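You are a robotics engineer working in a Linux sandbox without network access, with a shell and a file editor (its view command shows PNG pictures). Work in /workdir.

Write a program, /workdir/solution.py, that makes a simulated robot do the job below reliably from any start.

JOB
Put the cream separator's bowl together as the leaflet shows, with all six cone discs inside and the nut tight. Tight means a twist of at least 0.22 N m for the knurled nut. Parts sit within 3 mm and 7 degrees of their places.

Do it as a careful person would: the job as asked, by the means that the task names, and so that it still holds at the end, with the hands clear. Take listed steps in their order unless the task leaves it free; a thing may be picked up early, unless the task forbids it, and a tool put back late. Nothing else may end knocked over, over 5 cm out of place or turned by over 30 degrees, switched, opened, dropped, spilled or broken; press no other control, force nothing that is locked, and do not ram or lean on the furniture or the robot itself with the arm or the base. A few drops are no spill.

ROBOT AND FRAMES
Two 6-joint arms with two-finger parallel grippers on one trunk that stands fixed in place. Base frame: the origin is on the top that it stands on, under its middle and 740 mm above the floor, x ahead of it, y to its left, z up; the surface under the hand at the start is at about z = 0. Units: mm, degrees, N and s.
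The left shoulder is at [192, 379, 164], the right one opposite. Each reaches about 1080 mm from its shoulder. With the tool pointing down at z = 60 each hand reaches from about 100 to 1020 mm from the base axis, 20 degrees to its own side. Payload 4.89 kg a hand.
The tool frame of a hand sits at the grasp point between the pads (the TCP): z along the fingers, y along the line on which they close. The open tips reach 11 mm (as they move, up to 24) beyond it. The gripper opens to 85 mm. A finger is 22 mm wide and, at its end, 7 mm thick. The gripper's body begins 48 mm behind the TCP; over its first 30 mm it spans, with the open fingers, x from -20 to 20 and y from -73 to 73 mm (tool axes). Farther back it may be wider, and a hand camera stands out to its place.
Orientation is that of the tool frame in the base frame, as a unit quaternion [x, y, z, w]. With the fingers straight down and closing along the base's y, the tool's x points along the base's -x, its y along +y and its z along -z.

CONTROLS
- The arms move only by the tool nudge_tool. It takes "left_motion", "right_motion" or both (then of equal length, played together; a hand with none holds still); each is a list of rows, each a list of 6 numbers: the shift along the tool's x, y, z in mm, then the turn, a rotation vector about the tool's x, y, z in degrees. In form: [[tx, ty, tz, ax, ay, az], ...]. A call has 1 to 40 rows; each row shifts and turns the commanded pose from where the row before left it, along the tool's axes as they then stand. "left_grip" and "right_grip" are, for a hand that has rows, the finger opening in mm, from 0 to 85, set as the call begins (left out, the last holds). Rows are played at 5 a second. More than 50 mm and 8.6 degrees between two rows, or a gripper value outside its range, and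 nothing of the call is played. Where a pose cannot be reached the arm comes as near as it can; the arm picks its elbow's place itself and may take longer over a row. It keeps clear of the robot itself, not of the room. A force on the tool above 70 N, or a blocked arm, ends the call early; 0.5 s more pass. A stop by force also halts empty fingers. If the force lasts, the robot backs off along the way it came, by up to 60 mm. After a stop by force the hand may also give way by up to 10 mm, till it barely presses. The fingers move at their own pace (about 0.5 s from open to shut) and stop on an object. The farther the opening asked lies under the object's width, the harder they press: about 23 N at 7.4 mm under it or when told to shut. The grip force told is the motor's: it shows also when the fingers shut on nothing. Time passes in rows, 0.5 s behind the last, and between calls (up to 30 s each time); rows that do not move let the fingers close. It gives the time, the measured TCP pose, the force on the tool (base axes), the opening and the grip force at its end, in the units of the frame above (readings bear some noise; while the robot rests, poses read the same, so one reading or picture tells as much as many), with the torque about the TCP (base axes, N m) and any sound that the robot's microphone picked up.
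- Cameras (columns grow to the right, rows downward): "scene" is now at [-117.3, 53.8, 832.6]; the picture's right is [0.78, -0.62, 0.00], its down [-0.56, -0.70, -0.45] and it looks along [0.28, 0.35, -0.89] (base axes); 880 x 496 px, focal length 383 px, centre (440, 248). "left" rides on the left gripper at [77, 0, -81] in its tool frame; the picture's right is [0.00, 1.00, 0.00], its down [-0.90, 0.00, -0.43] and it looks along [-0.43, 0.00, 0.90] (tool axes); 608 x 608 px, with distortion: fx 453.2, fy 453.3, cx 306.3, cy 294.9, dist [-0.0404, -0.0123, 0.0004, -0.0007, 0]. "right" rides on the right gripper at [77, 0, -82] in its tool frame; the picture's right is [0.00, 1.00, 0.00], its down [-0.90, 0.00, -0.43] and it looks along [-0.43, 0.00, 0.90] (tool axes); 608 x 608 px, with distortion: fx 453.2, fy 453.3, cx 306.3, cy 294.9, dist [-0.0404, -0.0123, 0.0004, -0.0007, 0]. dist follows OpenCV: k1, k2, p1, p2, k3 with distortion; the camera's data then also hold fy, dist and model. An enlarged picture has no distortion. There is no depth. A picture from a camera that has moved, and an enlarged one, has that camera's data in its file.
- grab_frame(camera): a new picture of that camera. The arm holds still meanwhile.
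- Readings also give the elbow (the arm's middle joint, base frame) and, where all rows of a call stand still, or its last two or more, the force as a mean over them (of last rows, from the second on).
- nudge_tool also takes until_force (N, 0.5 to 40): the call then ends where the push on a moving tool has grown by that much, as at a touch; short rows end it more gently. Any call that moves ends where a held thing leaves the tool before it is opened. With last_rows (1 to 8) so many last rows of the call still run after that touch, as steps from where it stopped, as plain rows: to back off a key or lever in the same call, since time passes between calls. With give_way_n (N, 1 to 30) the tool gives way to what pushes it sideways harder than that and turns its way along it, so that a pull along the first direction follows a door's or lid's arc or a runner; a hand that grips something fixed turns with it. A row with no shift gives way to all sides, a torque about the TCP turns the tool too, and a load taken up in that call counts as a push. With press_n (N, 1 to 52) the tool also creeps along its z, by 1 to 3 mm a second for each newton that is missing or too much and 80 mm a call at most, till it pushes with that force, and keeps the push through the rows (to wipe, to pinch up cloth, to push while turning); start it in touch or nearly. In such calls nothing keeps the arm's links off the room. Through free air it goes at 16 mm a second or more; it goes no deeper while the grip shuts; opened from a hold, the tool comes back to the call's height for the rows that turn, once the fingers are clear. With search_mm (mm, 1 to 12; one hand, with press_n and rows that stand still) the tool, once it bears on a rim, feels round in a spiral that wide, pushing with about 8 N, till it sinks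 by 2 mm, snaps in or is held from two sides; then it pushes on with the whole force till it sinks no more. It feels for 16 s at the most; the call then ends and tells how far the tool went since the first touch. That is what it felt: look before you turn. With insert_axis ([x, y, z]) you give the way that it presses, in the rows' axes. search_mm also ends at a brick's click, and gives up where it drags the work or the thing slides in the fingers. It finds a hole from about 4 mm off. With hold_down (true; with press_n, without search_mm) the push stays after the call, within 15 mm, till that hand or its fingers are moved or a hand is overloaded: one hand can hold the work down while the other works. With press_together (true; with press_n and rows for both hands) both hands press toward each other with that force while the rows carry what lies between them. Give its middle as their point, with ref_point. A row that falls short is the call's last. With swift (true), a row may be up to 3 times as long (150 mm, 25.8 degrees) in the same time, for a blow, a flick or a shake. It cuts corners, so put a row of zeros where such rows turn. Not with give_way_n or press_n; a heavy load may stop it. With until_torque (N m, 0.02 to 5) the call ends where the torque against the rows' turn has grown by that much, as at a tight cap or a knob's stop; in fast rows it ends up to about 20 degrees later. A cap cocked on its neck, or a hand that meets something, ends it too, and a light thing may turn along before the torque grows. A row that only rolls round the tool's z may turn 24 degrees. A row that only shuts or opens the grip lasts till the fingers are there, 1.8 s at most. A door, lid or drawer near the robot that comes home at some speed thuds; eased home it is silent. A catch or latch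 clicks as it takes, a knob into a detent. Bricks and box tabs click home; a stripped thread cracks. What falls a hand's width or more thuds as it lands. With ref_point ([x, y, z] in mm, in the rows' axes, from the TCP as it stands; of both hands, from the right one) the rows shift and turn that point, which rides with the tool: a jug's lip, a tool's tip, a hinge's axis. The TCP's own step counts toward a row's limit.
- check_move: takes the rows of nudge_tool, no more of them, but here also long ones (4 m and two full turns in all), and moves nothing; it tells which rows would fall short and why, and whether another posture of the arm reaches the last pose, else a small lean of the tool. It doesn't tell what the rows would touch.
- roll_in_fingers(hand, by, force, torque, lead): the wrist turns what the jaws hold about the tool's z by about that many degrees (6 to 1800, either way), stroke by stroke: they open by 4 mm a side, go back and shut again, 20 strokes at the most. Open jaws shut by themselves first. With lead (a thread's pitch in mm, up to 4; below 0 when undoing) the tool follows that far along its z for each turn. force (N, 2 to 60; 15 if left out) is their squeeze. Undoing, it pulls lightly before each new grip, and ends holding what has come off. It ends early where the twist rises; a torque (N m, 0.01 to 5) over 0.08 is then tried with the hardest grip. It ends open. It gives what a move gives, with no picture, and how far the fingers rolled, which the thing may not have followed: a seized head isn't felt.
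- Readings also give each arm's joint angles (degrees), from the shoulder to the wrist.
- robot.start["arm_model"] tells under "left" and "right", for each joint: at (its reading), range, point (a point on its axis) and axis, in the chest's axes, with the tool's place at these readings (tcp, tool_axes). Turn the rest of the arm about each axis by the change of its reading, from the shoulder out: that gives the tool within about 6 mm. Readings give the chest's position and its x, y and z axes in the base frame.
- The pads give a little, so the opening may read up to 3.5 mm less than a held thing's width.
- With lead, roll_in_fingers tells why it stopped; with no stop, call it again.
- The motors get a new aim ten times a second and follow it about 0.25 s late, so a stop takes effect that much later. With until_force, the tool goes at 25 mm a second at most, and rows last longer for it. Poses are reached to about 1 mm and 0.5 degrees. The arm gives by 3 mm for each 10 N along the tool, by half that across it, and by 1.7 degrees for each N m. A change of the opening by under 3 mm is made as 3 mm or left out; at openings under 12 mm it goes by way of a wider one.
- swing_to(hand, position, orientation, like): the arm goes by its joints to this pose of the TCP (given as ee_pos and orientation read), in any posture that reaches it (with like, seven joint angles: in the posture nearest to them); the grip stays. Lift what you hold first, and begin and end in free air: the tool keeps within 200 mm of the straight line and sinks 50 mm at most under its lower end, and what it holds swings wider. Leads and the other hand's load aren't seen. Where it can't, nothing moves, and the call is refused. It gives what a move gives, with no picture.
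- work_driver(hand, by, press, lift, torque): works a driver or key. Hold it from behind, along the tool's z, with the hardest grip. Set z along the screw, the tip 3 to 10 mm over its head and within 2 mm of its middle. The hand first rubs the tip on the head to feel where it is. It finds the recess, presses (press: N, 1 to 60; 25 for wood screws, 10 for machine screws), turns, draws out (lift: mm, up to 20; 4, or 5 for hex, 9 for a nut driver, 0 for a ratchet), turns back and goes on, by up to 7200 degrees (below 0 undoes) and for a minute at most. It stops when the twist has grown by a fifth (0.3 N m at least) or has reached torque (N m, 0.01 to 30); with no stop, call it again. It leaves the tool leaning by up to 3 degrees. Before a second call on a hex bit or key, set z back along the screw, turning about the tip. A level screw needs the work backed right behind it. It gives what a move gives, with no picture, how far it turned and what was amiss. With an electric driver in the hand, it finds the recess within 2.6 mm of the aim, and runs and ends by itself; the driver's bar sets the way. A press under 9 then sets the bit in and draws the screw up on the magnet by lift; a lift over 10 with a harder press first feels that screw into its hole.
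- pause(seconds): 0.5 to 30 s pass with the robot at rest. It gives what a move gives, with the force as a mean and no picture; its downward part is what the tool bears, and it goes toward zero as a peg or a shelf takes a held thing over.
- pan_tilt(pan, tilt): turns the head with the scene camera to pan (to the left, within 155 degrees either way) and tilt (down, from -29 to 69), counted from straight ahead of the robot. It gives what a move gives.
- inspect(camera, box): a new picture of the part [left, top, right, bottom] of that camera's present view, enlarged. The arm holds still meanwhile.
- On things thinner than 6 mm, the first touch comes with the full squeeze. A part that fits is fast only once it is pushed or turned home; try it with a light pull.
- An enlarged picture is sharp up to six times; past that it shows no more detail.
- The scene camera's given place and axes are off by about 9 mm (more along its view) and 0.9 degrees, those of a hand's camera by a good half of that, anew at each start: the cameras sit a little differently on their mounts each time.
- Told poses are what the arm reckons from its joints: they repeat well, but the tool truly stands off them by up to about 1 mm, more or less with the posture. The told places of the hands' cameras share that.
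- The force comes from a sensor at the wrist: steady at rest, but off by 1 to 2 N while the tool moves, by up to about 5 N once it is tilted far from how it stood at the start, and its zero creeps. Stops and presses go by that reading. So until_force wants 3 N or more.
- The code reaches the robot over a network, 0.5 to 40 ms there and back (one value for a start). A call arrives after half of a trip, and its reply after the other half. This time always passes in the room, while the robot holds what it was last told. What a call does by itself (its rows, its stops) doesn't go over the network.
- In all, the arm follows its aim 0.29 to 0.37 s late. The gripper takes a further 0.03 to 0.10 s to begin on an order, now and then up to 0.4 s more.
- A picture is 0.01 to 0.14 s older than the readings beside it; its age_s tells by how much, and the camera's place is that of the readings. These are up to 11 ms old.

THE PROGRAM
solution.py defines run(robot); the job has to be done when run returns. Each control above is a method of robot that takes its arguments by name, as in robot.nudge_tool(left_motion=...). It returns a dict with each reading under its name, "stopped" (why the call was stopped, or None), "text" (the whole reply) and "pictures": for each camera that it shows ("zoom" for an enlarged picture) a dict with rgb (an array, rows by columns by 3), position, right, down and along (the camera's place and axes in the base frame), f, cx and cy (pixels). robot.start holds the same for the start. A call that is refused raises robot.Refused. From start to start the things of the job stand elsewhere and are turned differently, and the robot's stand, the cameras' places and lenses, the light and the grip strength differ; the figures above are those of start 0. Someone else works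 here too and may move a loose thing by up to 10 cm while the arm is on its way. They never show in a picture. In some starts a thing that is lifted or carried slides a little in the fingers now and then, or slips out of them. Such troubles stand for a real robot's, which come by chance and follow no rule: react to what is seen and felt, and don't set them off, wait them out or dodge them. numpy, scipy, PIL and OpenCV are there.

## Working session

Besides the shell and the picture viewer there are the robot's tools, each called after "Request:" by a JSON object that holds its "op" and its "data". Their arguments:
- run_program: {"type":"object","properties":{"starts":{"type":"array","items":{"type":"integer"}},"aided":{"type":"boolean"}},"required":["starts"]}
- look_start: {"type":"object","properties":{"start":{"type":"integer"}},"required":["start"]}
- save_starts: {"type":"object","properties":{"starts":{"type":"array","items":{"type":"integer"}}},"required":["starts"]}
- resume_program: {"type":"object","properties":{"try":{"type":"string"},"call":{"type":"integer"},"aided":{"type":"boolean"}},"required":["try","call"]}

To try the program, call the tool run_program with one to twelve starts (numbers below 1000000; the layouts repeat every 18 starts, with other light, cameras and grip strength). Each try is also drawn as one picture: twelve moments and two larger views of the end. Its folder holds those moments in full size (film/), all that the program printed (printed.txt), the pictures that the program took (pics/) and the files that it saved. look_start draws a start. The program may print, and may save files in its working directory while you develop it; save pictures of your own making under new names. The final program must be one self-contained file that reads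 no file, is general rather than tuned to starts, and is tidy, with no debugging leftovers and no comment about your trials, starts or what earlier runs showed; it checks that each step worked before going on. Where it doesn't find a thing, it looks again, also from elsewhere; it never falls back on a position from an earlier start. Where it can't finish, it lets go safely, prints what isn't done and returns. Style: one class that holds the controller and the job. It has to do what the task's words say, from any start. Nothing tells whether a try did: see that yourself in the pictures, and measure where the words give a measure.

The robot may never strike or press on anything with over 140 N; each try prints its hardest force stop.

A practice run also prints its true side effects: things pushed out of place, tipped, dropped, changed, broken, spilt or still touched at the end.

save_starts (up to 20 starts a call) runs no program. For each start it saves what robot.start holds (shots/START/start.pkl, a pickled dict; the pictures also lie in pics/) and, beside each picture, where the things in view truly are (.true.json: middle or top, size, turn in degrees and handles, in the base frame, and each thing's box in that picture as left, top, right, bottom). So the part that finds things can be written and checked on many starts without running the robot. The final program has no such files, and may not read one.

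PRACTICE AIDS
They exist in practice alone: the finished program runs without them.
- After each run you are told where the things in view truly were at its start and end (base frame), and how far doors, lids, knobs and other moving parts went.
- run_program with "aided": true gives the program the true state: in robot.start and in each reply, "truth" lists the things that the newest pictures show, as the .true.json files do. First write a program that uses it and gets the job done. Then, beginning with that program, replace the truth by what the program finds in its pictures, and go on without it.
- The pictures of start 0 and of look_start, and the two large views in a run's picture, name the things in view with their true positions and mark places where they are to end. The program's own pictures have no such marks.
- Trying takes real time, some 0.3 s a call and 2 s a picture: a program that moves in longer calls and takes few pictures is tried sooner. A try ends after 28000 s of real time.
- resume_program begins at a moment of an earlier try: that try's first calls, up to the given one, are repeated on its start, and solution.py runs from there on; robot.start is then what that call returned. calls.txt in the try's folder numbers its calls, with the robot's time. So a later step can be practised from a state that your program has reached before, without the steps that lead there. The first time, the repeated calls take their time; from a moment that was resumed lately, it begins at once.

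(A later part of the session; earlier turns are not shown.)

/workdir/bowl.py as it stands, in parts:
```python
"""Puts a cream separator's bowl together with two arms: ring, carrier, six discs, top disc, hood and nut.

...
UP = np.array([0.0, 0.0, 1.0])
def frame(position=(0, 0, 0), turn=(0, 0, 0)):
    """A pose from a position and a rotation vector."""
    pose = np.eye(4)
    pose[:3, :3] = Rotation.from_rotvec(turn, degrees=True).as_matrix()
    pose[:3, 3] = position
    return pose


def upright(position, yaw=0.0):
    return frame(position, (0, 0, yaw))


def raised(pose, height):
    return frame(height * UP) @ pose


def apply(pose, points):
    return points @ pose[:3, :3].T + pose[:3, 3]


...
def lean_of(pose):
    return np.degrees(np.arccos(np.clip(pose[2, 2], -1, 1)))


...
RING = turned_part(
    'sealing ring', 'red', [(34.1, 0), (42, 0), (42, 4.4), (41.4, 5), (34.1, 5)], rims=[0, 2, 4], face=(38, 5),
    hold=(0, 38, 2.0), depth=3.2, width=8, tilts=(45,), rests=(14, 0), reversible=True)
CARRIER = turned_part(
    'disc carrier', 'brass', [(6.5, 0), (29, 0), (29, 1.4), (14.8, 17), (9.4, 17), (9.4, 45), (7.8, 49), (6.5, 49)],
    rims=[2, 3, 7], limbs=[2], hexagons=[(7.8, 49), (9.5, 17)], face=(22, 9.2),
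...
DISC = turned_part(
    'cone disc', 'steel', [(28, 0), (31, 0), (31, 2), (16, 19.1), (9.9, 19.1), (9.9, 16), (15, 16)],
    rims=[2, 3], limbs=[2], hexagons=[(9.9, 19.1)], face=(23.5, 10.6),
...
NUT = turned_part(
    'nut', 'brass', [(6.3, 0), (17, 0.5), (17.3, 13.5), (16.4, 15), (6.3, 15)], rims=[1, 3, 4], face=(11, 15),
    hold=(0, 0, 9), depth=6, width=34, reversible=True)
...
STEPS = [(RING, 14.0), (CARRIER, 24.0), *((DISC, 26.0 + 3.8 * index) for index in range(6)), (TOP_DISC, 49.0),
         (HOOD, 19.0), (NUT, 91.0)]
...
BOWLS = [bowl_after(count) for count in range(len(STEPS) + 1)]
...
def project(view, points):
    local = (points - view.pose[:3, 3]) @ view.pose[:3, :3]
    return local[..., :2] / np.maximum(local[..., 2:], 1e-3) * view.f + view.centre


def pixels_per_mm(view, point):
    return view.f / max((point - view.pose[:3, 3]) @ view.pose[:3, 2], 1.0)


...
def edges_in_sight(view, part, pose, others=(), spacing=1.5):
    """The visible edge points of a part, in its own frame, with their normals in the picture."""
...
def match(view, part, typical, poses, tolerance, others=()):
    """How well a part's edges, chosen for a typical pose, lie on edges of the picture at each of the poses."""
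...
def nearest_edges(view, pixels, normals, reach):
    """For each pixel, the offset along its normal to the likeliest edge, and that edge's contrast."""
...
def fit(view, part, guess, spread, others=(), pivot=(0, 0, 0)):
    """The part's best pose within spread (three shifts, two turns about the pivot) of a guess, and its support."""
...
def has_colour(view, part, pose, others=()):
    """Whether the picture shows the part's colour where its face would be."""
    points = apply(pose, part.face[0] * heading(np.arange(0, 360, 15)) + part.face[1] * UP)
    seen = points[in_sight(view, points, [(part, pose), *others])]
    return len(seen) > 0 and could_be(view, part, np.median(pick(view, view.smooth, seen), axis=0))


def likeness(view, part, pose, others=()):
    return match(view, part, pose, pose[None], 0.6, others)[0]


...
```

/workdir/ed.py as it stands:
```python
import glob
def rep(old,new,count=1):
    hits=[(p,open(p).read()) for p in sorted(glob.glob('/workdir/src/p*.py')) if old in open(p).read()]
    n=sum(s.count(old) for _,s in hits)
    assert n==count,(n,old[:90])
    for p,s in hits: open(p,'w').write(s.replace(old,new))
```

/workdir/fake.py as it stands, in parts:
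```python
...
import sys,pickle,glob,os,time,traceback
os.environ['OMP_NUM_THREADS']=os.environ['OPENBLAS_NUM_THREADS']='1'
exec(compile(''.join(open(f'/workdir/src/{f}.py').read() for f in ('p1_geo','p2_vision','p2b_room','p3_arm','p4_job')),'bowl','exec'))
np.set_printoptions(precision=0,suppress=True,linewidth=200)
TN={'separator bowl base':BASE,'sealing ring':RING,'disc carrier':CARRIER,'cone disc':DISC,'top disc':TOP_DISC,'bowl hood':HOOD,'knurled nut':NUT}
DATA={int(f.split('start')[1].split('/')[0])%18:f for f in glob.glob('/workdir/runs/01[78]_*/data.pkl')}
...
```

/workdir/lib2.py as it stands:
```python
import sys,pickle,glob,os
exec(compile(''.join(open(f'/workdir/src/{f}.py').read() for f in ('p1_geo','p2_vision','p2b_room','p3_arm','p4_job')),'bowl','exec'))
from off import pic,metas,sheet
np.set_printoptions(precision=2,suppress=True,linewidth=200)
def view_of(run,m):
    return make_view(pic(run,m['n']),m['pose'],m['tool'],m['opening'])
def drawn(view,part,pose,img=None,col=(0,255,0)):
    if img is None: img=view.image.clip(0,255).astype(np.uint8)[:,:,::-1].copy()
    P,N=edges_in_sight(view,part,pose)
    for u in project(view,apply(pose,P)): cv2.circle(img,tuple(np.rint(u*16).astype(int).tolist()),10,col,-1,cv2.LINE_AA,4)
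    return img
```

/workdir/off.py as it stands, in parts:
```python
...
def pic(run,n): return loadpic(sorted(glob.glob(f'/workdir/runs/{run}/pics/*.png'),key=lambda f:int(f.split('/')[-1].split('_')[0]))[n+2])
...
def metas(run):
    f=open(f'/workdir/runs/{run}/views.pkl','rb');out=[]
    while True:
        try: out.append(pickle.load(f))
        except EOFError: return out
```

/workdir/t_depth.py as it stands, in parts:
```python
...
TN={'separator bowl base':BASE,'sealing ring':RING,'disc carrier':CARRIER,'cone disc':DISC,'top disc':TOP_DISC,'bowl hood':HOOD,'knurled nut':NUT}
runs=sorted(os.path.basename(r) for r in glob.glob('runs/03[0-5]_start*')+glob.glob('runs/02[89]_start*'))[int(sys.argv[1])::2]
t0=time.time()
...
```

View /workdir/tmp.png

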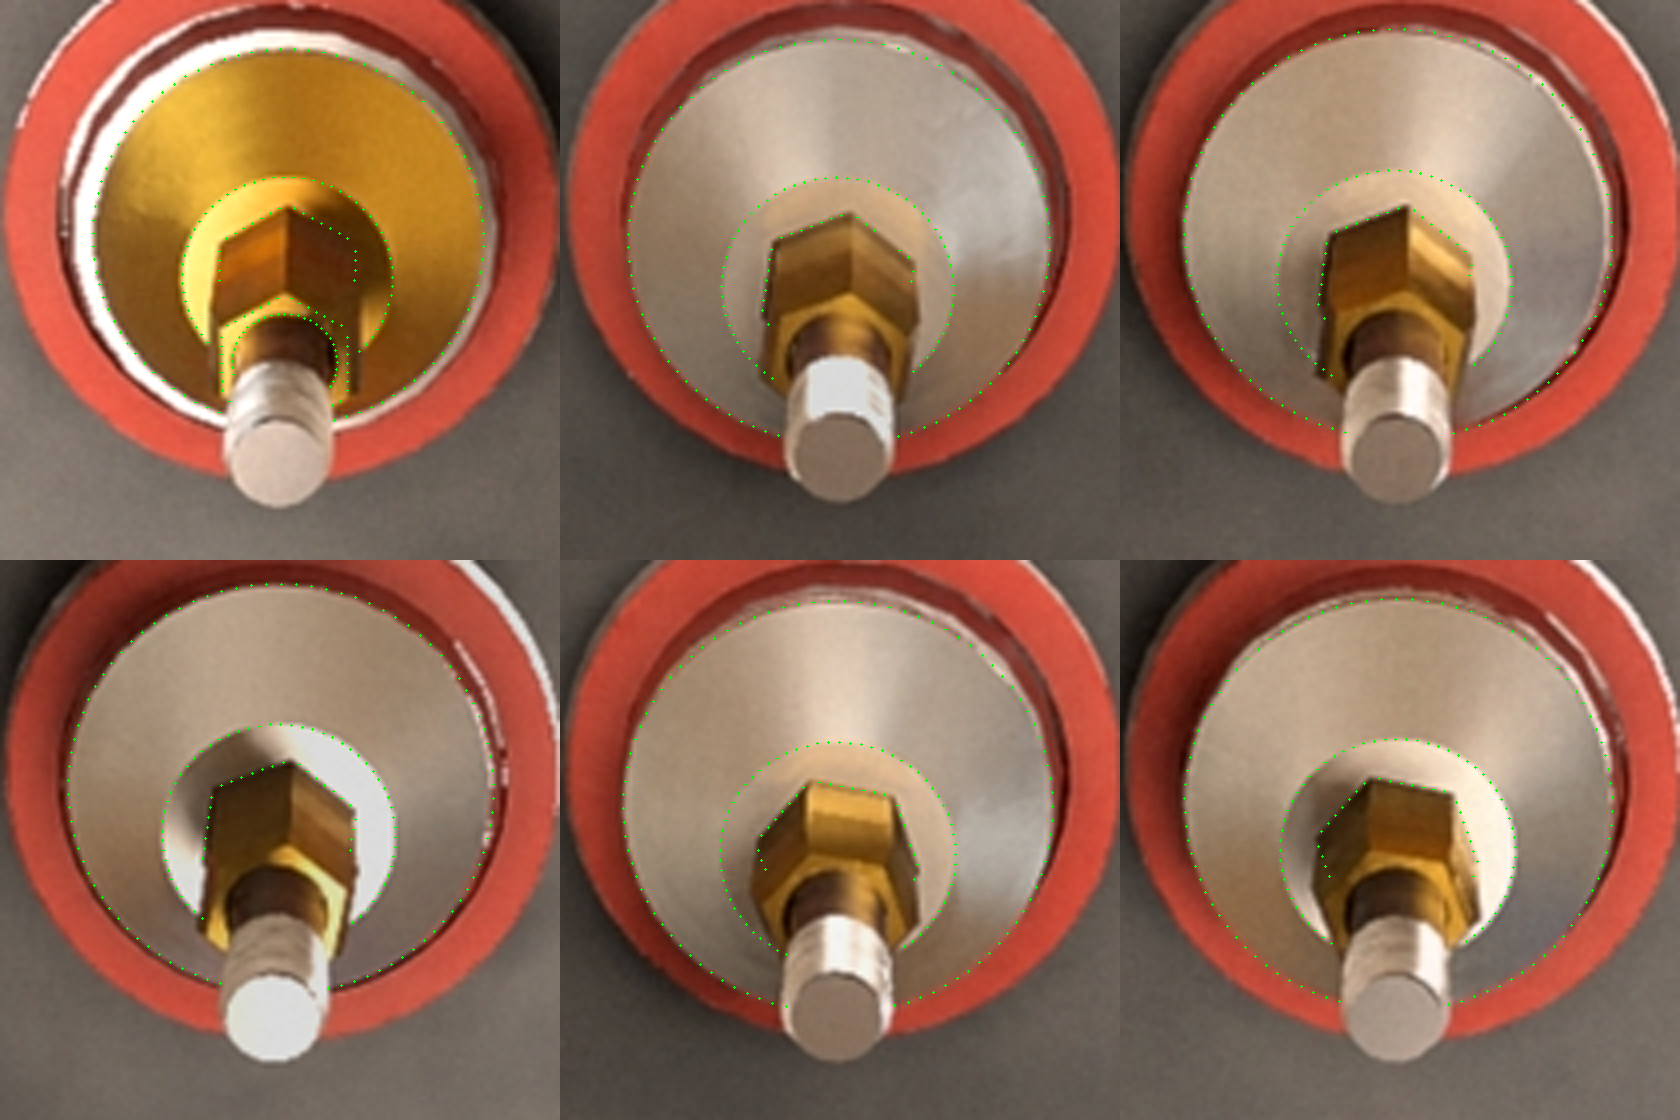

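```bash
cd /workdir && python3 - <<'EOF'
from ed import rep
rep('''def refine(view, part, pose, free, others=(), reaches=(2.0, 1.2, 0.7, 0.45, 0.45)):
    """Fits the free ones of a part's three shifts and three turns to the edges; gives its pose and the share met."""
    ways = np.eye(6)[list(free)]
    nudges = [frame(0.01 * way[:3], 0.01 * way[3:]) for way in ways]
    for reach in reaches:
        if reach >= min(1.0, reaches[0]):
            points, normals = edges_in_sight(view, part, pose, others)
        if len(points) < 25:
            return pose, 0.0
        scale = pixels_per_mm(view, pose[:3, 3])
        pixels = project(view, apply(pose, points))
        offsets, contrast = nearest_edges(view, pixels, normals, max(1.5, reach * scale))
        slopes = np.stack([((project(view, apply(pose @ nudge, points)) - pixels) * normals).sum(axis=1) / 0.01
                           for nudge in nudges], axis=1)
        step''','''def edge_errors(view, pose, points, normals, ways, reach):
    """For a part's edge points: how far the picture's edges lie off them, the contrast of these, and how fast the
    points go toward them as the part moves in each of the ways."""
    pixels = project(view, apply(pose, points))
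    moved = [project(view, apply(pose @ frame(0.01 * way[:3], 0.01 * way[3:]), points)) for way in ways]
    return *nearest_edges(view, pixels, normals, reach), ((moved - pixels) * normals).sum(axis=2).T / 0.01


def refine(views, part, pose, free, others=(), reaches=(2.0, 1.2, 0.7, 0.45, 0.45)):
    """Fits the free ones of a part's three shifts and three turns to the edges; gives its pose and the share met."""
    ways = np.eye(6)[list(free)]
    for reach in reaches:
        if reach >= min(1.0, reaches[0]):
            edges = [edges_in_sight(view, part, pose, others) for view in views]
        if min(len(points) for points, _ in edges) < 25:
            return pose, 0.0
        scale = pixels_per_mm(views[-1], pose[:3, 3])
        errors = [edge_errors(view, pose, *seen, ways, max(1.5, reach * scale)) for view, seen in zip(views, edges)]
        offsets, contrast, slopes = map(np.concatenate, zip(*errors))
        step''')
rep('''[refine(view, part, pose, free, others) for''','''[refine([view], part, pose, free, others) for''')
rep('''refine(view, part, pose, free + [5]''','''refine([view], part, pose, free + [5]''')
rep('''refine(view, part, pose, (0, 1)''','''refine([view], part, pose, (0, 1)''')
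rep('''[refine(view, shape, pose, range(5), reaches''','''[refine([view], shape, pose, range(5), reaches''')
rep('''(refine(view, shape, pose, range(5))[0] for view''','''(refine([view], shape, pose, range(5))[0] for view''')
rep('''def best_of(views, part, poses):
''','''def fit_on_spindle(views, part, seat, others):
    """A part's pose at or over its seat, from all the views together, and how well they bear it out. It is rather
    taken to lie level and in the middle, as far as its edges allow."""
    fits = []
    for rise, spread, doubt in ((0, (0, 0, 9, 0, 0), 0), (0, (2, 2, 6, 6, 6), 0.04), (14, (5, 5, 16, 14, 14), 0.08)):
        pose = fit(views[-1], part, raised(seat, rise), spread, others, pivot=part.height / 2 * UP)[0]
        pose, support = refine(views, part, pose, np.flatnonzero(spread), others, reaches=(1.2, 0.7, 0.45, 0.45))
        score = np.mean([likeness(view, part, pose, others) for view in views]) - doubt
        if part is RING and not has_colour(views[-1], part, pose, others):   # the base has much the same edges
            score = support = 0.0
        fits.append((score + 0.3 * support, pose, score))
    return max(fits, key=lambda result: result[0])[1:]


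def best_of(views, part, poses):
''')
EOF
cat > t_seats.py <<'EOF'
import os;os.environ['OMP_NUM_THREADS']=os.environ['OPENBLAS_NUM_THREADS']='1'
from lib2 import *
import re,time
cv2.setNumThreads(1)
TN={'sealing ring':'sealing r','disc carrier':'disc carr','cone disc':'cone disc','top disc':'top disc','hood':'bowl hood','nut':'knurled n'}
runs=sorted(os.path.basename(r) for r in glob.glob('runs/03[0-5]_start*')+glob.glob('runs/028_start*'))[int(sys.argv[1])::2]
for r in runs:
    try: M={m['n']:m for m in metas(r)}
    except Exception: continue
    seq=[];n=None;loadseen=False
    for l in open(f'runs/{r}/log.txt'):
        m=re.match(r'\s+#\d+ pic(\d+)',l)
        if m: n=int(m[1])
        if l.startswith(('STEP','TAKE','LOAD','NOTE','TROUBLE')) or 'until_' in l or 'press_n' in l: seq=[]
        m=re.match(r'BOWL \w+ \[(.*?)\] lean \S+ yaw (\S+)',l)
        if m and n in M and not M[n]['load']: seq.append((n,upright([float(x) for x in m[1].split()],float(m[2]))))
        if l.startswith('SEAT'): old=l.split()[1];want=float(l.split()[3])
        if l.startswith('ONBOWL') and seq:
            done=M[seq[0][0]]['step'];part,foot=STEPS[done]
            on=eval(l[7:]);zs=[(z,t) for nm,z,t in on if nm==TN[part.name]]
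            tz=max(zs) if zs else None
            if part is NUT and tz: foot=tz[0]
            views=[];out=[]
            for k,bowl in seq[-3:]:
                views.append(view_of(r,M[k]));seat=raised(bowl,foot)
                p,s=fit_on_spindle(views,part,seat,[(BOWLS[done],bowl)]);o=p[:3,3]-seat[:3,3]
                out.append((round(float(np.abs(o[:2]).max()),1),round(float(o[2]),1),round(float(lean_of(p)),1),round(float(s),2)))
            print(repr((r,seq[0][0],part.name,done,foot,tz,out)),flush=True);seq=[]
EOF
(timeout 560 python3 t_seats.py 0 > s0.txt 2>&1 &); timeout 560 python3 t_seats.py 1 > s1.txt 2>&1; sleep 12; wc -l s0.txt s1.txt; tail -n 2 s0.txt s1.txt
```

```text
  204 s0.txt
  195 s1.txt
  399 total
==> s0.txt <==
('035_start322', 63, 'nut', 10, 101.0, (101.0, 0), [(0.8, 1.0, 1.1, 0.78)])
('035_start322', 64, 'nut', 10, 91.0, (91.0, 0), [(0.3, 1.6, 1.0, 0.81)])

==> s1.txt <==
('035_start323', 82, 'nut', 10, 101.0, (101.0, 0), [(1.0, 0.7, 0.7, 0.8)])
('035_start323', 83, 'nut', 10, 91.0, (91.0, 0), [(0.5, 2.0, 2.9, 0.85)])
```

```bash
cd /workdir && wc -l src/*.py && head -c 1500 s0.txt && cat t_seats.py
```

```text
    86 src/p1_geo.py
   485 src/p2_vision.py
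    75 src/p2b_room.py
   212 src/p3_arm.py
  1043 src/p4_job.py
  1901 total
('030_start256', 26, 'sealing ring', 0, 14.0, (14.0, 0), [(2.5, 5.0, 3.3, 0.82), (0.6, 0.2, 1.1, 0.88)])
('030_start256', 37, 'disc carrier', 1, 24.0, (24.0, 0), [(0.0, -0.5, 0.0, 0.85)])
('030_start256', 41, 'cone disc', 2, 26.0, (26.0, 0), [(0.0, -0.3, 0.0, 0.85)])
('030_start256', 44, 'cone disc', 3, 29.8, (30.0, 0), [(0.0, -0.1, 0.0, 0.85)])
('030_start256', 47, 'cone disc', 4, 33.6, (34.0, 0), [(0.0, 0.2, 0.0, 0.79)])
('030_start256', 50, 'cone disc', 5, 37.4, (38.0, 0), [(0.0, -0.0, 0.0, 0.79)])
('030_start256', 53, 'cone disc', 6, 41.2, (42.0, 0), [(0.0, 0.4, 0.0, 0.87)])
('030_start256', 56, 'cone disc', 7, 45.0, (45.0, 0), [(0.0, 0.6, 0.0, 0.82)])
('030_start256', 59, 'top disc', 8, 49.0, (49.0, 0), [(0.0, -0.2, 0.0, 0.9)])
('030_start256', 62, 'hood', 9, 19.0, (19.0, 0), [(0.0, 0.2, 0.0, 0.9)])
('030_start256', 65, 'nut', 10, 101.0, (101.0, 0), [(1.1, 0.8, 0.3, 0.8)])
('030_start256', 66, 'nut', 10, 91.0, (91.0, 0), [(4.7, 8.7, 3.4, 0.87)])
('030_start258', 27, 'sealing ring', 0, 14.0, (14.0, 0), [(0.0, -0.8, 0.0, 0.93)])
('030_start258', 37, 'disc carrier', 1, 24.0, (24.0, 0), [(0.0, -0.5, 0.0, 0.79)])
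('030_start258', 40, 'cone disc', 2, 26.0, (26.0, 0), [(0.0, -0.3, 0.0, 0.83)])
('030_start258', 43, 'cone disc', 3, 29.8, (30.0, 0), [(0.0, -0.3, 0.0, 0.84)])
('030_start258', 46, 'cone disc', 4, 33.6, (34.0, 0), [(0.0, -0.1, 0.0, 0.81)])
('030_start258', 49, 'cone disc', 5, 37.4, (38.0, 0), [(0.0, 0.4, 0.0, 0.79)])
('030_start258', 52, 'cone disc', 6, 41.2, (42.0, import os;os.environ['OMP_NUM_THREADS']=os.environ['OPENBLAS_NUM_THREADS']='1'
from lib2 import *
import re,time
cv2.setNumThreads(1)
TN={'sealing ring':'sealing r','disc carrier':'disc carr','cone disc':'cone disc','top disc':'top disc','hood':'bowl hood','nut':'knurled n'}
runs=sorted(os.path.basename(r) for r in glob.glob('runs/03[0-5]_start*')+glob.glob('runs/028_start*'))[int(sys.argv[1])::2]
for r in runs:
    try: M={m['n']:m for m in metas(r)}
    except Exception: continue
    seq=[];n=None;loadseen=False
    for l in open(f'runs/{r}/log.txt'):
        m=re.match(r'\s+#\d+ pic(\d+)',l)
        if m: n=int(m[1])
        if l.startswith(('STEP','TAKE','LOAD','NOTE','TROUBLE')) or 'until_' in l or 'press_n' in l: seq=[]
        m=re.match(r'BOWL \w+ \[(.*?)\] lean \S+ yaw (\S+)',l)
        if m and n in M and not M[n]['load']: seq.append((n,upright([float(x) for x in m[1].split()],float(m[2]))))
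        if l.startswith('SEAT'): old=l.split()[1];want=float(l.split()[3])
        if l.startswith('ONBOWL') and seq:
            done=M[seq[0][0]]['step'];part,foot=STEPS[done]
            on=eval(l[7:]);zs=[(z,t) for nm,z,t in on if nm==TN[part.name]]
            tz=max(zs) if zs else None
            if part is NUT and tz: foot=tz[0]
            views=[];out=[]
            for k,bowl in seq[-3:]:
                views.append(view_of(r,M[k]));seat=raised(bowl,foot)
                p,s=fit_on_spindle(views,part,seat,[(BOWLS[done],bowl)]);o=p[:3,3]-seat[:3,3]
                out.append((round(float(np.abs(o[:2]).max()),1),round(float(o[2]),1),round(float(lean_of(p)),1),round(float(s),2)))
            print(repr((r,seq[0][0],part.name,done,foot,tz,out)),flush=True);seq=[]
```

```bash
cd /workdir && cat src/p4_job.py
```

```text
# ------------------------------------------------------------------------------------------------------- the job

HEAD_POSES = ((-20, 52), (60, 52), (20, 63))
TILE = np.array([266, 150])   # the part of the head's view that is enlarged at a time
SURE = 0.62                   # the score from which a match counts as a part
LIKELY = 0.55                 # the same for a part that may lie any way up
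CARRY = 126.0                 # the height of a held part's foot over the spindle's foot
STAND_OFF = 57.0              # how far past the spindle the hand goes, so that its camera sees both spindle and load
PALM_LIMIT = 58.0             # the lowest TCP at which the palm clears the spindle
BOSS_LIMIT = 51.0             # the lowest TCP at which the fingers that hold the ring clear the base's boss
THREAD_TOP = 102.3            # the height of the nut's foot where it meets the thread
PITCH = 2.0                   # of the spindle's thread
TIGHT = 0.26                  # N m, with room for the sensor's noise over the 0.22 that are asked
MOST_TROUBLES = 12            # how often one step is tried
GIVE = 0.3                    # mm that the arm gives for each newton along the tool


class BowlAssembler:
    """The controller and the job. A step that goes wrong raises RuntimeError, and is then tried again."""

    def __init__(self, robot):
        self.robot = robot
        self.reading = robot.start
        self.aim = {hand: self.tool(hand) for hand in HANDS}
        self.grip = {hand: 85.0 for hand in HANDS}
        self.stations = {hand: stations_of(hand) for hand in HANDS}
        self.mounts = {}        # the calibrated pose of a hand's camera in its tool frame
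        self.hand = 'right'     # the hand at work
        self.load = None        # what that hand holds, with its pose in the tool frame
        self.things = []        # what stands on the bench, the bowl included
        self.fixtures = []      # cylinders round the stands that parts have left
        self.sides, self.leaflet, self.head_views = [], None, []
        self.placed = 0         # how many parts have been put on the base
        self.done = 0           # how many of them have been checked in their seats
        self.lost_at = None     # where a thing was last seen that is now looked for
        self.mirages = []       # things that were seen from afar and then not from near by
        self.touched = set()    # the names of the parts that the fingers have been at in the present step
        self.nut_foot = None    # the nut's height on the thread
        self.bowl_moves = 0
        self.troubles = 0       # how often the present step has gone wrong
        self.random = np.random.default_rng(0)

    # ----- readings and moves

    def call(self, control, **arguments):
        try:
            reply = getattr(self.robot, control)(**arguments)
        except self.robot.Refused as refusal:
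            raise RuntimeError(f'{control} was refused: {refusal}') from refusal
        self.reading = {**self.reading, **reply}
        return reply

    def tool(self, hand):
        pose = frame(self.reading[f'{hand}_ee_pos'])
        pose[:3, :3] = Rotation.from_quat(self.reading[f'{hand}_orientation']).as_matrix()
        return pose

    def joints(self, hand):
        return np.delete(self.reading[f'{hand}_joint angles'], 2)

    def opening(self, hand):
        return self.reading[f'{hand}_gripper_width']

    def nudge(self, hand, poses, twist=8.0, **options):
        """Takes the tool through the poses, and gives the reason if it was stopped on the way."""
        rows = [row for leg in zip([self.aim[hand], *poses], poses) for row in rows_between(*leg, twist)]
        stopped = None
        while rows and not stopped:
            motion = {f'{hand}_motion': rows[:40], f'{hand}_grip': self.grip[hand]}
            stopped, rows = self.call('nudge_tool', **motion, **options)['stopped'], rows[40:]
        self.aim[hand] = self.tool(hand) if stopped else poses[-1]
        if 'press_n' in options:
            pressed = self.tool(hand)[2, 3] - GIVE * self.reading[f'{hand}_force'][2]
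            self.aim[hand] = raised(self.aim[hand], pressed - self.aim[hand][2, 3])
        self.check_hold()
        return stopped

    def check_hold(self):
        """Notices a lost load. One that was lost over the bowl is first looked for on the spindle."""
        if self.load and self.opening(self.hand) < self.load.width - 5:
            part, self.lost_at, self.load = self.load.part, self.tool(self.hand) @ self.load.pose, None
            if self.bowl and part is STEPS[self.done][0] and apart(self.lost_at, self.bowl.pose) < 45:
                self.count_placed(self.done + 1)
            raise RuntimeError(f'the {part.name} slipped out of the fingers')

    def move(self, hand, *poses):
        """Goes through free air by the poses and comes to rest at the last. What it misses by corrects the aim."""
        goal = poses[-1]
        for _ in range(3):
            stopped = self.nudge(hand, [*poses, goal])
            if stopped:
                raise RuntimeError(f'the {hand} hand was {stopped}')
            miss = inverse(goal) @ self.tool(hand)
            if np.linalg.norm(miss[:3, 3]) < 1.5 and np.linalg.norm(turn_of(miss)) < 1.5:
                self.aim[hand] = goal @ frame(0.3 * miss[:3, 3], 0.3 * turn_of(miss))
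                return
            self.aim[hand], poses = self.tool(hand), ()
            if np.linalg.norm(miss[:3, 3]) > 15:
                break
        raise RuntimeError(f'the {hand} hand fell short')

    def lower(self, hand, pose):
        """Goes gently to a pose or till the tool meets something, and gives how far above the pose it ended."""
        self.nudge(hand, [pose], until_force=5)
        return self.tool(hand)[2, 3] - pose[2, 3]

    def set_fingers(self, hand, opening):
        self.grip[hand] = float(opening)
        self.nudge(hand, [self.aim[hand]] * 2)

    # ----- the room as the arms meet it

    def carries(self, hand):
        return bool(self.load) and hand == self.hand

    def on_hand(self, hand):
        load = spheres_round(self.load.part, self.load.pose) if self.carries(hand) else ()
        return hand_spheres(self.opening(hand), load)

    def spheres(self, *hands):
        """Centres and radii of the spheres round these arms as they stand."""
        arms = [arm_spheres(hand, self.joints(hand), self.on_hand(hand)) for hand in hands]
        return np.vstack([centres[0] for centres, _ in arms]), np.concatenate([radii for _, radii in arms])

    def cylinders(self, but_for=None):
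        standing = [cylinder for thing in self.things if thing is not but_for
                    for cylinder in cylinders_round(thing.part, thing.pose) + stand_under(thing.part, thing.pose)]
        return np.array(standing + self.fixtures).reshape(-1, 4)

    def gaps(self, hand, joints, on_hand, target=None):
        """For each posture and sphere of an arm, the room that is left; the other arm is taken to make way.
        On their way the fingers keep above all parts. At a target thing the margins are small, the fingers may touch
        it, and after trouble they may feel their way closer to what is around it, the more so where that is low."""
        centres, radii = arm_spheres(hand, joints, on_hand)
        parts = np.minimum(gap_to_cylinders(centres, self.cylinders()), centres[..., 2]) - 20
        leaflet = gap_to_leaflet(centres, self.leaflet) - 32
        if target is None:
            parts[:, FINGERS_FROM:] = np.minimum(parts[:, FINGERS_FROM:], centres[:, FINGERS_FROM:, 2] - 108)
        else:
            others = self.cylinders(but_for=target)
            others = others[others[:, 3] > heights_of(target.part, target.pose)[0] + 5]
            others[others[:, 3] < 15, 2] -= 3 * self.troubles
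            parts[:, FOREARM_FROM:] += 16
            margin = max(2 - 3 * self.troubles, -4)
            parts[:, FINGERS_FROM:] = gap_to_cylinders(centres[:, FINGERS_FROM:], others) - margin
            slack = 6 * np.clip(self.troubles - 1, 0, 3)
            leaflet[:, HAND_FROM:] += slack
            leaflet[:, FINGERS_FROM:] += 1.5 * slack
        column = gap_to_cylinders(centres, COLUMN[hand]) - 25
        column[:, :WRIST_FROM - 4] = 1e3
        body = np.minimum(gap_to_spheres(centres, MAST[:, :3], MAST[:, 3]),
                          gap_to_cylinders(centres, MAST_FOOT + COLUMN[OTHER[hand]])) - 6
        walls = [gap_to_wall(centres, side) for side in self.sides if side.wall]
        return np.min([parts, column, body, leaflet, gap_to_itself(centres, radii), *walls], axis=0) - radii

    def can_swing(self, hand, joints):
        """Which postures are within the joints' limits, and not cut off by a part that the low shoulder would meet."""
        swings, swing = np.arange(-170, 171, 2.0), self.joints(hand)[0]
        centres, radii = arm_spheres(hand, np.outer(np.r_[swing, swings], np.eye(6)[0]), hand_spheres(0))
        room = (gap_to_cylinders(centres[:, :UPPER_ARM_FROM], self.cylinders()) - radii[:UPPER_ARM_FROM]).min(axis=1)
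        barred = swings[room[1:] < min(room[0], 20) - 2]
        low, high = barred[barred < swing].max(initial=-180), barred[barred > swing].min(initial=180)
        return within_limits(joints) & (joints[..., 0] > low) & (joints[..., 0] < high)

    def rate(self, hand, options, on_hand, target=None):
        """How good each list of tool poses is for a hand: roomy and near, or -inf where one isn't clear.
        After repeated trouble the ratings are shuffled a little, so that other ways get their turn."""
        joints = np.array([[joints_for(hand, tool) for tool in tools] for tools in options])
        valid = self.can_swing(hand, joints).all(axis=1)
        room = np.full(len(options), -1.0)
        if valid.any():
            room[valid] = self.gaps(hand, joints[valid].reshape(-1, 6), on_hand, target).reshape(valid.sum(), -1).min(1)
        way = np.linalg.norm((joints[:, 0] - self.joints(hand)) * JOINT_LEVER, axis=1)
        shuffle = np.random.default_rng(self.troubles).uniform(-20, 20, len(options)) * (self.troubles > 1)
        return np.where(room > 0, np.minimum(room, 25) - way / 60 + shuffle, -np.inf)

    def on_bench(self, points, margin):
        return np.all([points @ side.normal < side.offset - margin for side in self.sides], axis=0)

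    def usable(self, hand, stations):
        """Those of the postures that are clear, with the hand well over the bench or high up."""
        stations = stations[self.can_swing(hand, stations)]
        places = linkage(hand, stations).tool[:, :3, 3]
        stations = stations[self.on_bench(places, 195 - places[:, 2] / 2) | (places[:, 2] > 450)]
        return stations[self.gaps(hand, stations, self.on_hand(hand)).min(axis=1) > 0]

    # ----- planning

    def plan(self, hand, goal, shun_other):
        """Postures that lead an arm to the goal, or None. Where an end is cramped, it only may not get more so.
        A load is kept low, so that it would not fall far."""
        on_hand, other = self.on_hand(hand), self.spheres(OTHER[hand])

        def room(joints):
            gaps = self.gaps(hand, joints, on_hand)
            centres, radii = arm_spheres(hand, joints, on_hand)
            return np.minimum(gaps, gap_to_spheres(centres, *other) - radii - 15) if shun_other else gaps

        def clear(first, second):
            return (room(postures_between(nodes[first], nodes[second])) >= least).all()

        nodes = np.array([self.joints(hand), goal])
        least = room(nodes).min(axis=0).clip(None, 0) - 2
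        if clear(0, 1):
            return nodes
        stations, ends = self.stations[hand].copy(), linkage(hand, nodes).tool
        stations[:, 5] = np.interp(self.random.uniform(-0.5, 1.5, len(stations)), (0, 1), nodes[:, 5])
        stations[::4, 5] = self.random.uniform(-160, 160, len(stations[::4]))
        if self.carries(hand):
            stations = np.vstack([stations, *(postures_near(hand, tool, self.random) for tool in ends)])
        lifted = [joints_for(hand, raised(tool, rise)) for tool in ends for rise in (20, 50, 90, 160)]
        stations = np.vstack([self.usable(hand, stations), *filter(within_limits, lifted)])
        nodes = np.vstack([nodes, stations[(room(stations) >= least).all(axis=1)]])
        high = (linkage(hand, nodes).tool[:, 2, 3] - ends[:, 2, 3].max() - 30).clip(0) * self.carries(hand)
        costs = cdist(nodes * JOINT_LEVER, nodes * JOINT_LEVER) ** 1.5 * (1 + (high + high[:, None]) / 20)
        checked = set()
        for _ in range(1200):
            before = dijkstra(costs, indices=1, return_predecessors=True)[1]
            path = [0]
            while path[-1] not in (1, -9999):
                path.append(before[path[-1]])
            if path[-1] != 1:
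                return None
            for leg in sorted(set(zip(path, path[1:])) - checked):
                checked.add(leg)
                if not clear(*leg):
                    costs[leg] = costs[leg[::-1]] = 0
            if all(costs[leg] for leg in zip(path, path[1:])):
                corners = [0]
                while corners[-1] != 1:
                    corners.append(next(node for node in path[::-1] if clear(corners[-1], node)))
                return nodes[corners]
        return None

    def follow(self, hand, corners, ending=()):
        """Takes an arm along planned postures; the poses of an ending stand in for the last of them."""
        poses = []
        for start, end in zip(corners, corners[1:]):
            if linkage(hand, postures_between(start, end)).reach.min() > 90:
                tools = linkage(hand, postures_between(start, end, 40.0)).tool
                poses += [*tools[1:], tools[-1]]
                continue
            if poses:
                self.move(hand, *poses)
            self.swing(hand, postures_between(start, end, 110.0)[1:])
            poses = [self.aim[hand]]
        self.move(hand, *poses[:-2], *(ending or poses[-1:]))

    def swing(self, hand, postures):
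        """Goes joint by joint, which rows cannot do where the wrist passes over the arm's own column."""
        arm = linkage(hand, postures)
        for joints, tool in zip(postures[abs(arm.reach) > 40], arm.tool[abs(arm.reach) > 40]):
            reply = self.call('swing_to', hand=hand, position=tool[:3, 3].tolist(),
                              orientation=Rotation.from_matrix(tool[:3, :3]).as_quat().tolist(),
                              like=np.insert(joints, 2, 0).tolist())
            self.aim[hand] = self.tool(hand)
            self.check_hold()
            if reply['stopped']:
                raise RuntimeError(f'the {hand} arm was stopped: {reply["stopped"]}')

    def room_from(self, hand, joints, spheres):
        """For each posture of an arm, the gap to these spheres."""
        centres, radii = arm_spheres(hand, joints, self.on_hand(hand))
        return (gap_to_spheres(centres, *spheres) - radii).min(axis=1)

    def park(self, hand, spheres):
< truncated lines 267-758 >
...e for site in sites[:150]
                           if any(self.best_grip(hand, Record(part=part, pose=site))[0] > 10 for hand in hands)), sites)
        self.put_down(self.hand, sites)

    def bring_bowl_within_reach(self, part):
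        """Moves the bowl if no hand gets this part to its spindle or, after trouble, if it bars a shoulder; but not
        while the part itself lies at it. A bowl that can't be taken either is looked at from near by."""
        well_placed = self.serving_hands(part) and not (self.troubles > 1 and bars_shoulder(self.bowl.pose))
        if well_placed or any(apart(thing.pose, self.bowl.pose) < 80 for thing in self.all_of(part)):
            return
        choice = self.hand_for([self.bowl], HANDS)
        if choice and self.bowl_moves < 4:
            self.take(*choice)
            self.bowl_moves += 1
            self.set_aside()
        elif self.bowl.score < 1:
            self.look_closer(self.bowl)

    # ----- the spindle

    def way_to_seat(self, hand, foot):
        """The best way to put the load on the spindle, or None. A disc's hexagon goes on the carrier's, and the nut
        has to be held straight, from where there is room to turn it."""
        part, grip, bowl = self.load.part, inverse(self.load.pose), self.bowl.pose
        yaws = range(0, 360, 60 if part is DISC else 15)
        foot = (THREAD_TOP if part is NUT else foot) - 2
        options = [self.way_onto(part, grip, bowl @ upright((0, 0, 0), yaw), foot) for yaw in yaws]
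        ratings = self.rate(hand, options, hand_spheres(part.width + 12), self.bowl)
        awry = lean_of(grip) < 173 if part is NUT else min(abs(tilt_of(grip) - np.array(part.tilts))) > 12
        if awry or not np.isfinite(ratings.max()):
            return None
        if part is NUT:
            first = self.stroke(hand)[0]
            ratings -= np.nan_to_num([abs(spin_of(hand, way[-1]) - first) / 4 for way in options])
        return options[ratings.argmax()]

    def measure_load(self, view):
        part, guess = self.load.part, view.tool @ self.load.pose
        shape = with_all_edges(part) if lean_of(guess) > 60 else part
        for spread in ((3, 3, 3, 7, 7), (9, 9, 9, 22, 22)):
            pose, support = fit(view, shape, guess, spread, pivot=inverse(self.load.pose)[:3, 3])
            if support > 0.55:
                self.load.pose = inverse(view.tool) @ pose
                return
        raise RuntimeError(f'the {part.name} cannot be made out in the fingers')

    def measure_bowl(self, view):
        """Corrects the bowl's place, to the edges that guide a load on; forgets the bowl if it isn't there."""
        bowl = self.bowl
        others = [(self.load.part, view.tool @ self.load.pose)] if self.load else []
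        shapes = BOWLS[self.done:self.placed + 1]
        poses = [fit(view, shape, bowl.pose, (25, 25, 0, 0, 0), others)[0] for shape in shapes]
        scores = [likeness(view, shape, pose, others) for shape, pose in zip(shapes, poses)]
        pose, support = poses[np.argmax(scores)], 1.0
        if self.load:
            pose, support = fit(view, guide_of(bowl.part, self.load.part), pose, (1, 1, 0, 0, 0), others)
        if support < 0.4 or max(scores) < 0.5:
            self.lose(bowl)
        bowl.pose, bowl.score = pose, 2.0

    def thread_on(self, hand, foot):
        """Lowers the load over the spindle, down to its seat or as far as the fingers can go with it."""
        part, way = self.load.part, self.way_to_seat(hand, foot)
        for _ in range(3):
            self.travel(hand, way[0], way[1:])
            view = self.look(hand)
            self.measure_load(view)
            self.measure_bowl(view)
            way = self.way_to_seat(hand, foot)
            if way is None:
                raise RuntimeError(f'the {part.name} cannot be got onto the spindle as it is held')
            if apart(view.tool, way[0]) < 12:
                break
        self.travel(hand, way[1], way[2:])
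        short = self.lower(hand, way[2])
        if short > 4.5:
            raise RuntimeError(f'the {part.name} stuck {short:.0f} mm above its place')

    def find_last_part(self, hand, part, foot):
        """The pose of the part last put on, and whether it lies at this height. Looks from more sides if it doesn't
        seem to; a part that isn't on the spindle at all counts as lost."""
        for new_side in (False, True, True):
            view = self.look_at(hand, raised(self.bowl.pose, foot), new_side)
            self.measure_bowl(view)
            seat, others = raised(self.bowl.pose, foot), [(BOWLS[self.done], self.bowl.pose)]
            poses = [fit(view, part, raised(seat, rise), spread, others, pivot=part.height / 2 * UP)[0]
                     for rise, spread in ((0, (0, 0, 9, 0, 0)), (0, (2, 2, 6, 6, 6)), (14, (5, 5, 16, 14, 14)))]
            scores = np.array([likeness(view, part, pose, others) for pose in poses]) - (0, 0.04, 0.08)
            if part is RING:   # the base has much the same edges
                scores *= [has_colour(view, part, pose, others) for pose in poses]
            pose = poses[np.argmax(scores)]
            offset = pose[:3, 3] - seat[:3, 3]
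            if max(scores) > 0.55 and np.abs(offset).max() < (4.0 if part is NUT else 2.5) and lean_of(pose) < 5:
                return pose, True
        if max(scores) > 0.55 and (offset[2] > 0 or part is NUT):
            return pose, False
        self.count_placed(self.done)
        self.lost_at, self.nut_foot = self.bowl.pose, None
        raise RuntimeError(f'the {part.name} is not on the spindle')

    # ----- the nut

    def over_nut(self, hand, spin, height):
        """The tool's pose straight over the spindle, with the wrist at this spin and the fingertips at this height."""
        tool = pointing_down(self.bowl.pose[:3, 3] + (height + tip_reach(NUT.width)) * UP, 0)
        return tool @ frame(turn=(spin - spin_of(hand, tool)) * UP)

    def stroke(self, hand):
        """The wrist's spins from which and to which it has the most room to turn on the nut."""
        spins = np.arange(-150, 151, 10)
        options = [[self.over_nut(hand, spin, 94)] for spin in spins]
        clear = np.isfinite(self.rate(hand, options, hand_spheres(46), self.bowl))
        ends = np.flatnonzero(np.diff(np.r_[0, clear, 0])).reshape(-1, 2)
        if not len(ends) or np.ptp(ends, axis=1).max() < 7:
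            raise RuntimeError(f'the {hand} hand has no room to turn the nut')
        first, beyond = ends[np.ptp(ends, axis=1).argmax()]
        return spins[first], spins[beyond - 1]

    def roll(self, hand, spin, lead=0.0, **options):
        """Rolls the tool about its own axis to this spin; gives the angle that it went and why it stopped."""
        start = spin_of(hand, self.aim[hand])
        angles = np.linspace(0, spin - start, 2 + int(abs(spin - start) / (15 if lead else 22)))
        poses = [self.aim[hand] @ frame(lead * angle / 360 * UP, angle * UP) for angle in angles[1:]]
        stopped = self.nudge(hand, poses, 23.0, **options)
        return spin_of(hand, self.tool(hand)) - start, stopped

    def twist(self, hand):
        return self.reading[f'{hand}_wrist_torque'][2]

    def regrip_nut(self, hand, spin, height):
        """Takes the nut anew, with the wrist at this spin and the fingertips at this height.
        Gives what the sensor read of twist while the fingers were open."""
        self.set_fingers(hand, NUT.width + 12)
        self.nudge(hand, [self.over_nut(hand, spin_of(hand, self.aim[hand]), height)])
        self.roll(hand, spin)
        self.move(hand, self.over_nut(hand, spin, height))
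        zero = self.twist(hand)
        self.set_fingers(hand, 0)
        if abs(self.opening(hand) - NUT.width) > 4:
            raise RuntimeError('the fingers missed the nut')
        return zero

    def start_nut(self, hand):
        """Turns the nut, which rests on the spindle, into the thread and tries it with a light pull."""
        swing = self.stroke(hand)[1] - spin_of(hand, self.aim[hand])
        axis = upright(self.bowl.pose[:3, 3])
        poses = [axis @ upright((0, 0, 0), -angle) @ inverse(axis) @ self.aim[hand]
                 for angle in np.linspace(0, swing, 2 + int(abs(swing) / 7.9))]
        if not self.make_way(hand, np.array([joints_for(hand, pose) for pose in poses[::3]])):
            raise RuntimeError('the other arm is in the way')
        self.nudge(hand, poses, press_n=5)
        turned = self.tool(hand)
        if (turned @ self.load.pose)[2, 3] < THREAD_TOP - 6:
            self.load.pose = turned_over(NUT, self.load.pose)
            raise RuntimeError('the nut slid over the thread, as it does when it is upside down')
        self.nudge(hand, [raised(turned, rise) for rise in (0.5, 1.0, 1.5, 2.0, 2.0, 2.0)])
        if self.reading[f'{hand}_force'][2] > -3.5 and self.tool(hand)[2, 3] > turned[2, 3] + 1.2:
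            raise RuntimeError('the nut did not take the thread')
        self.nut_foot = THREAD_TOP - PITCH * swing / 360

    def run_nut_down(self, hand, seat):
        first, last = self.stroke(hand)
        for _ in range(int(3200 / (last - first))):
            self.regrip_nut(hand, first, self.nut_foot + 4)
            angle, stopped = self.roll(hand, last, PITCH, until_torque=0.12)
            self.nut_foot = max(seat, self.nut_foot - PITCH * angle / 360)
            if stopped and self.nut_foot < seat + 2:
                self.nut_foot = seat
                return
        raise RuntimeError('the nut did not run down to the hood')

    def find_flats(self, hand, first):
        """The wrist's spin, soon after the first, at which the pads lie flat on the nut. Its width, felt at three
        spins, rises and falls like an octagon's."""
        spins, trials, widths = first + np.array([0, 15, 30]), first + np.arange(45), []
        for spin in spins:
            self.regrip_nut(hand, spin, self.nut_foot + 4)
            widths.append(self.opening(hand))
        expected = NUT.width * np.cos(np.radians(22.5 - abs(wrap(spins - trials[:, None], 45))))
        return trials[np.std(expected - widths, axis=1).argmin()]

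    def tighten_nut(self, hand):
        """Twists the nut by its flats. The bowl would turn along too soon, so the hand also presses it to the bench,
        with a share of the grip's force. A twist counts if the fingers, which creep down the nut, are still clear
        of the hood; two of them have to be tight."""
        first, tight = self.stroke(hand)[0], 0
        for share in (0.55, 0.62, 0.68, 0.5, 0.6, 0.7):
            zero = self.regrip_nut(hand, self.find_flats(hand, first), self.nut_foot + 7)
            press = min(share * self.reading[f'{hand}_grip_force'], 18)
            turns = [self.aim[hand] @ frame(turn=angle * UP) for angle in (0, 0, 0, 0, 4, 8, 10)]
            if self.nudge(hand, turns, press_n=press):
                raise RuntimeError('the fingers slid off the nut')
            clear = self.tool(hand)[2, 3] - tip_reach(NUT.width) > self.nut_foot + 0.8
            tight += clear and self.twist(hand) - zero > TIGHT
            if tight == 2:
                self.set_fingers(hand, NUT.width + 12)
                self.draw_up(hand)
                return
        raise RuntimeError('the nut did not come tight')

    # ----- the job

    def fetch(self, part, foot):
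        """Sees to it that the working hand holds such a part, and so that it can put it on the spindle."""
        for _ in range(5):
            if self.load and self.load.part is BOWLS[self.placed]:
                self.set_aside()
            self.search()
            if not self.load:
                self.bring_bowl_within_reach(part)
                things = self.all_of(part)
                choice = self.hand_for(things, self.serving_hands(part)) or self.hand_for(things, HANDS)
                if choice is None:
                    self.look_closer(min(things, key=lambda thing: thing.score))
                    raise RuntimeError(f'neither hand can get at the {part.name}')
                self.take(*choice)
            if self.way_to_seat(self.hand, foot):
                return
            self.set_aside()
        raise RuntimeError(f'neither hand can get the {part.name} onto the spindle')

    def do_step(self, part, foot):
        if self.placed == self.done:
            self.fetch(part, foot)
            self.thread_on(self.hand, foot)
            if part is NUT:
                self.start_nut(self.hand)
            self.count_placed(self.done + 1)
            self.let_go(self.hand)
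        self.search()
        if self.nut_foot is not None:
            pose, as_reckoned = self.find_last_part(self.hand, NUT, self.nut_foot)
            self.nut_foot = self.nut_foot if as_reckoned else pose[2, 3]
            self.run_nut_down(self.hand, foot)
            self.tighten_nut(self.hand)
        pose, seated = self.find_last_part(self.hand, part, foot)
        if not seated or part is NUT and self.nut_foot is None:
            if self.nut_foot is None:
                self.count_placed(self.done)
                self.things.append(Record(part=part, pose=pose, score=2.0))
            raise RuntimeError(f'the {part.name} does not lie in its seat')
        self.done += 1

    def back_off(self):
        """After trouble, draws the working hand up with its load or with loose fingers. A load that gives trouble
        again is put down."""
        if not self.load and self.grip[self.hand] == 0:
            self.set_fingers(self.hand, min(self.opening(self.hand) + 12, 85))
        self.draw_up(self.hand)
        if self.load:
            self.load.troubles += 1
            if self.load.troubles % 2 == 0:
                self.set_aside()

    def give_up(self):
        """Frees the hand: a load goes to a free place or, failing that, gently onto what is under it."""
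        with suppress(RuntimeError, ValueError):
            self.back_off()
            if self.load:
                self.set_aside()
        with suppress(RuntimeError, ValueError):
            if self.load:
                height = heights_of(self.load.part, self.aim[self.hand] @ self.load.pose)[0]
                self.lower(self.hand, raised(self.aim[self.hand], -height))
                self.let_go(self.hand)
        print('Not done:', ', '.join(part.name for part, _ in STEPS[self.done:]))

    def run(self):
        self.survey()
        while self.done < len(STEPS) and self.troubles < MOST_TROUBLES:
            try:
                if self.troubles:
                    self.back_off()
                self.do_step(*STEPS[self.done])
                self.troubles, self.touched = 0, set()
            except (RuntimeError, ValueError) as trouble:
                print(f'Step {self.done + 1}: {trouble}.')
                self.troubles += 1
        if self.done == len(STEPS):
            print('The bowl is together and the nut is tight.')
        else:
            self.give_up()


def run(robot):
    BowlAssembler(robot).run()
```

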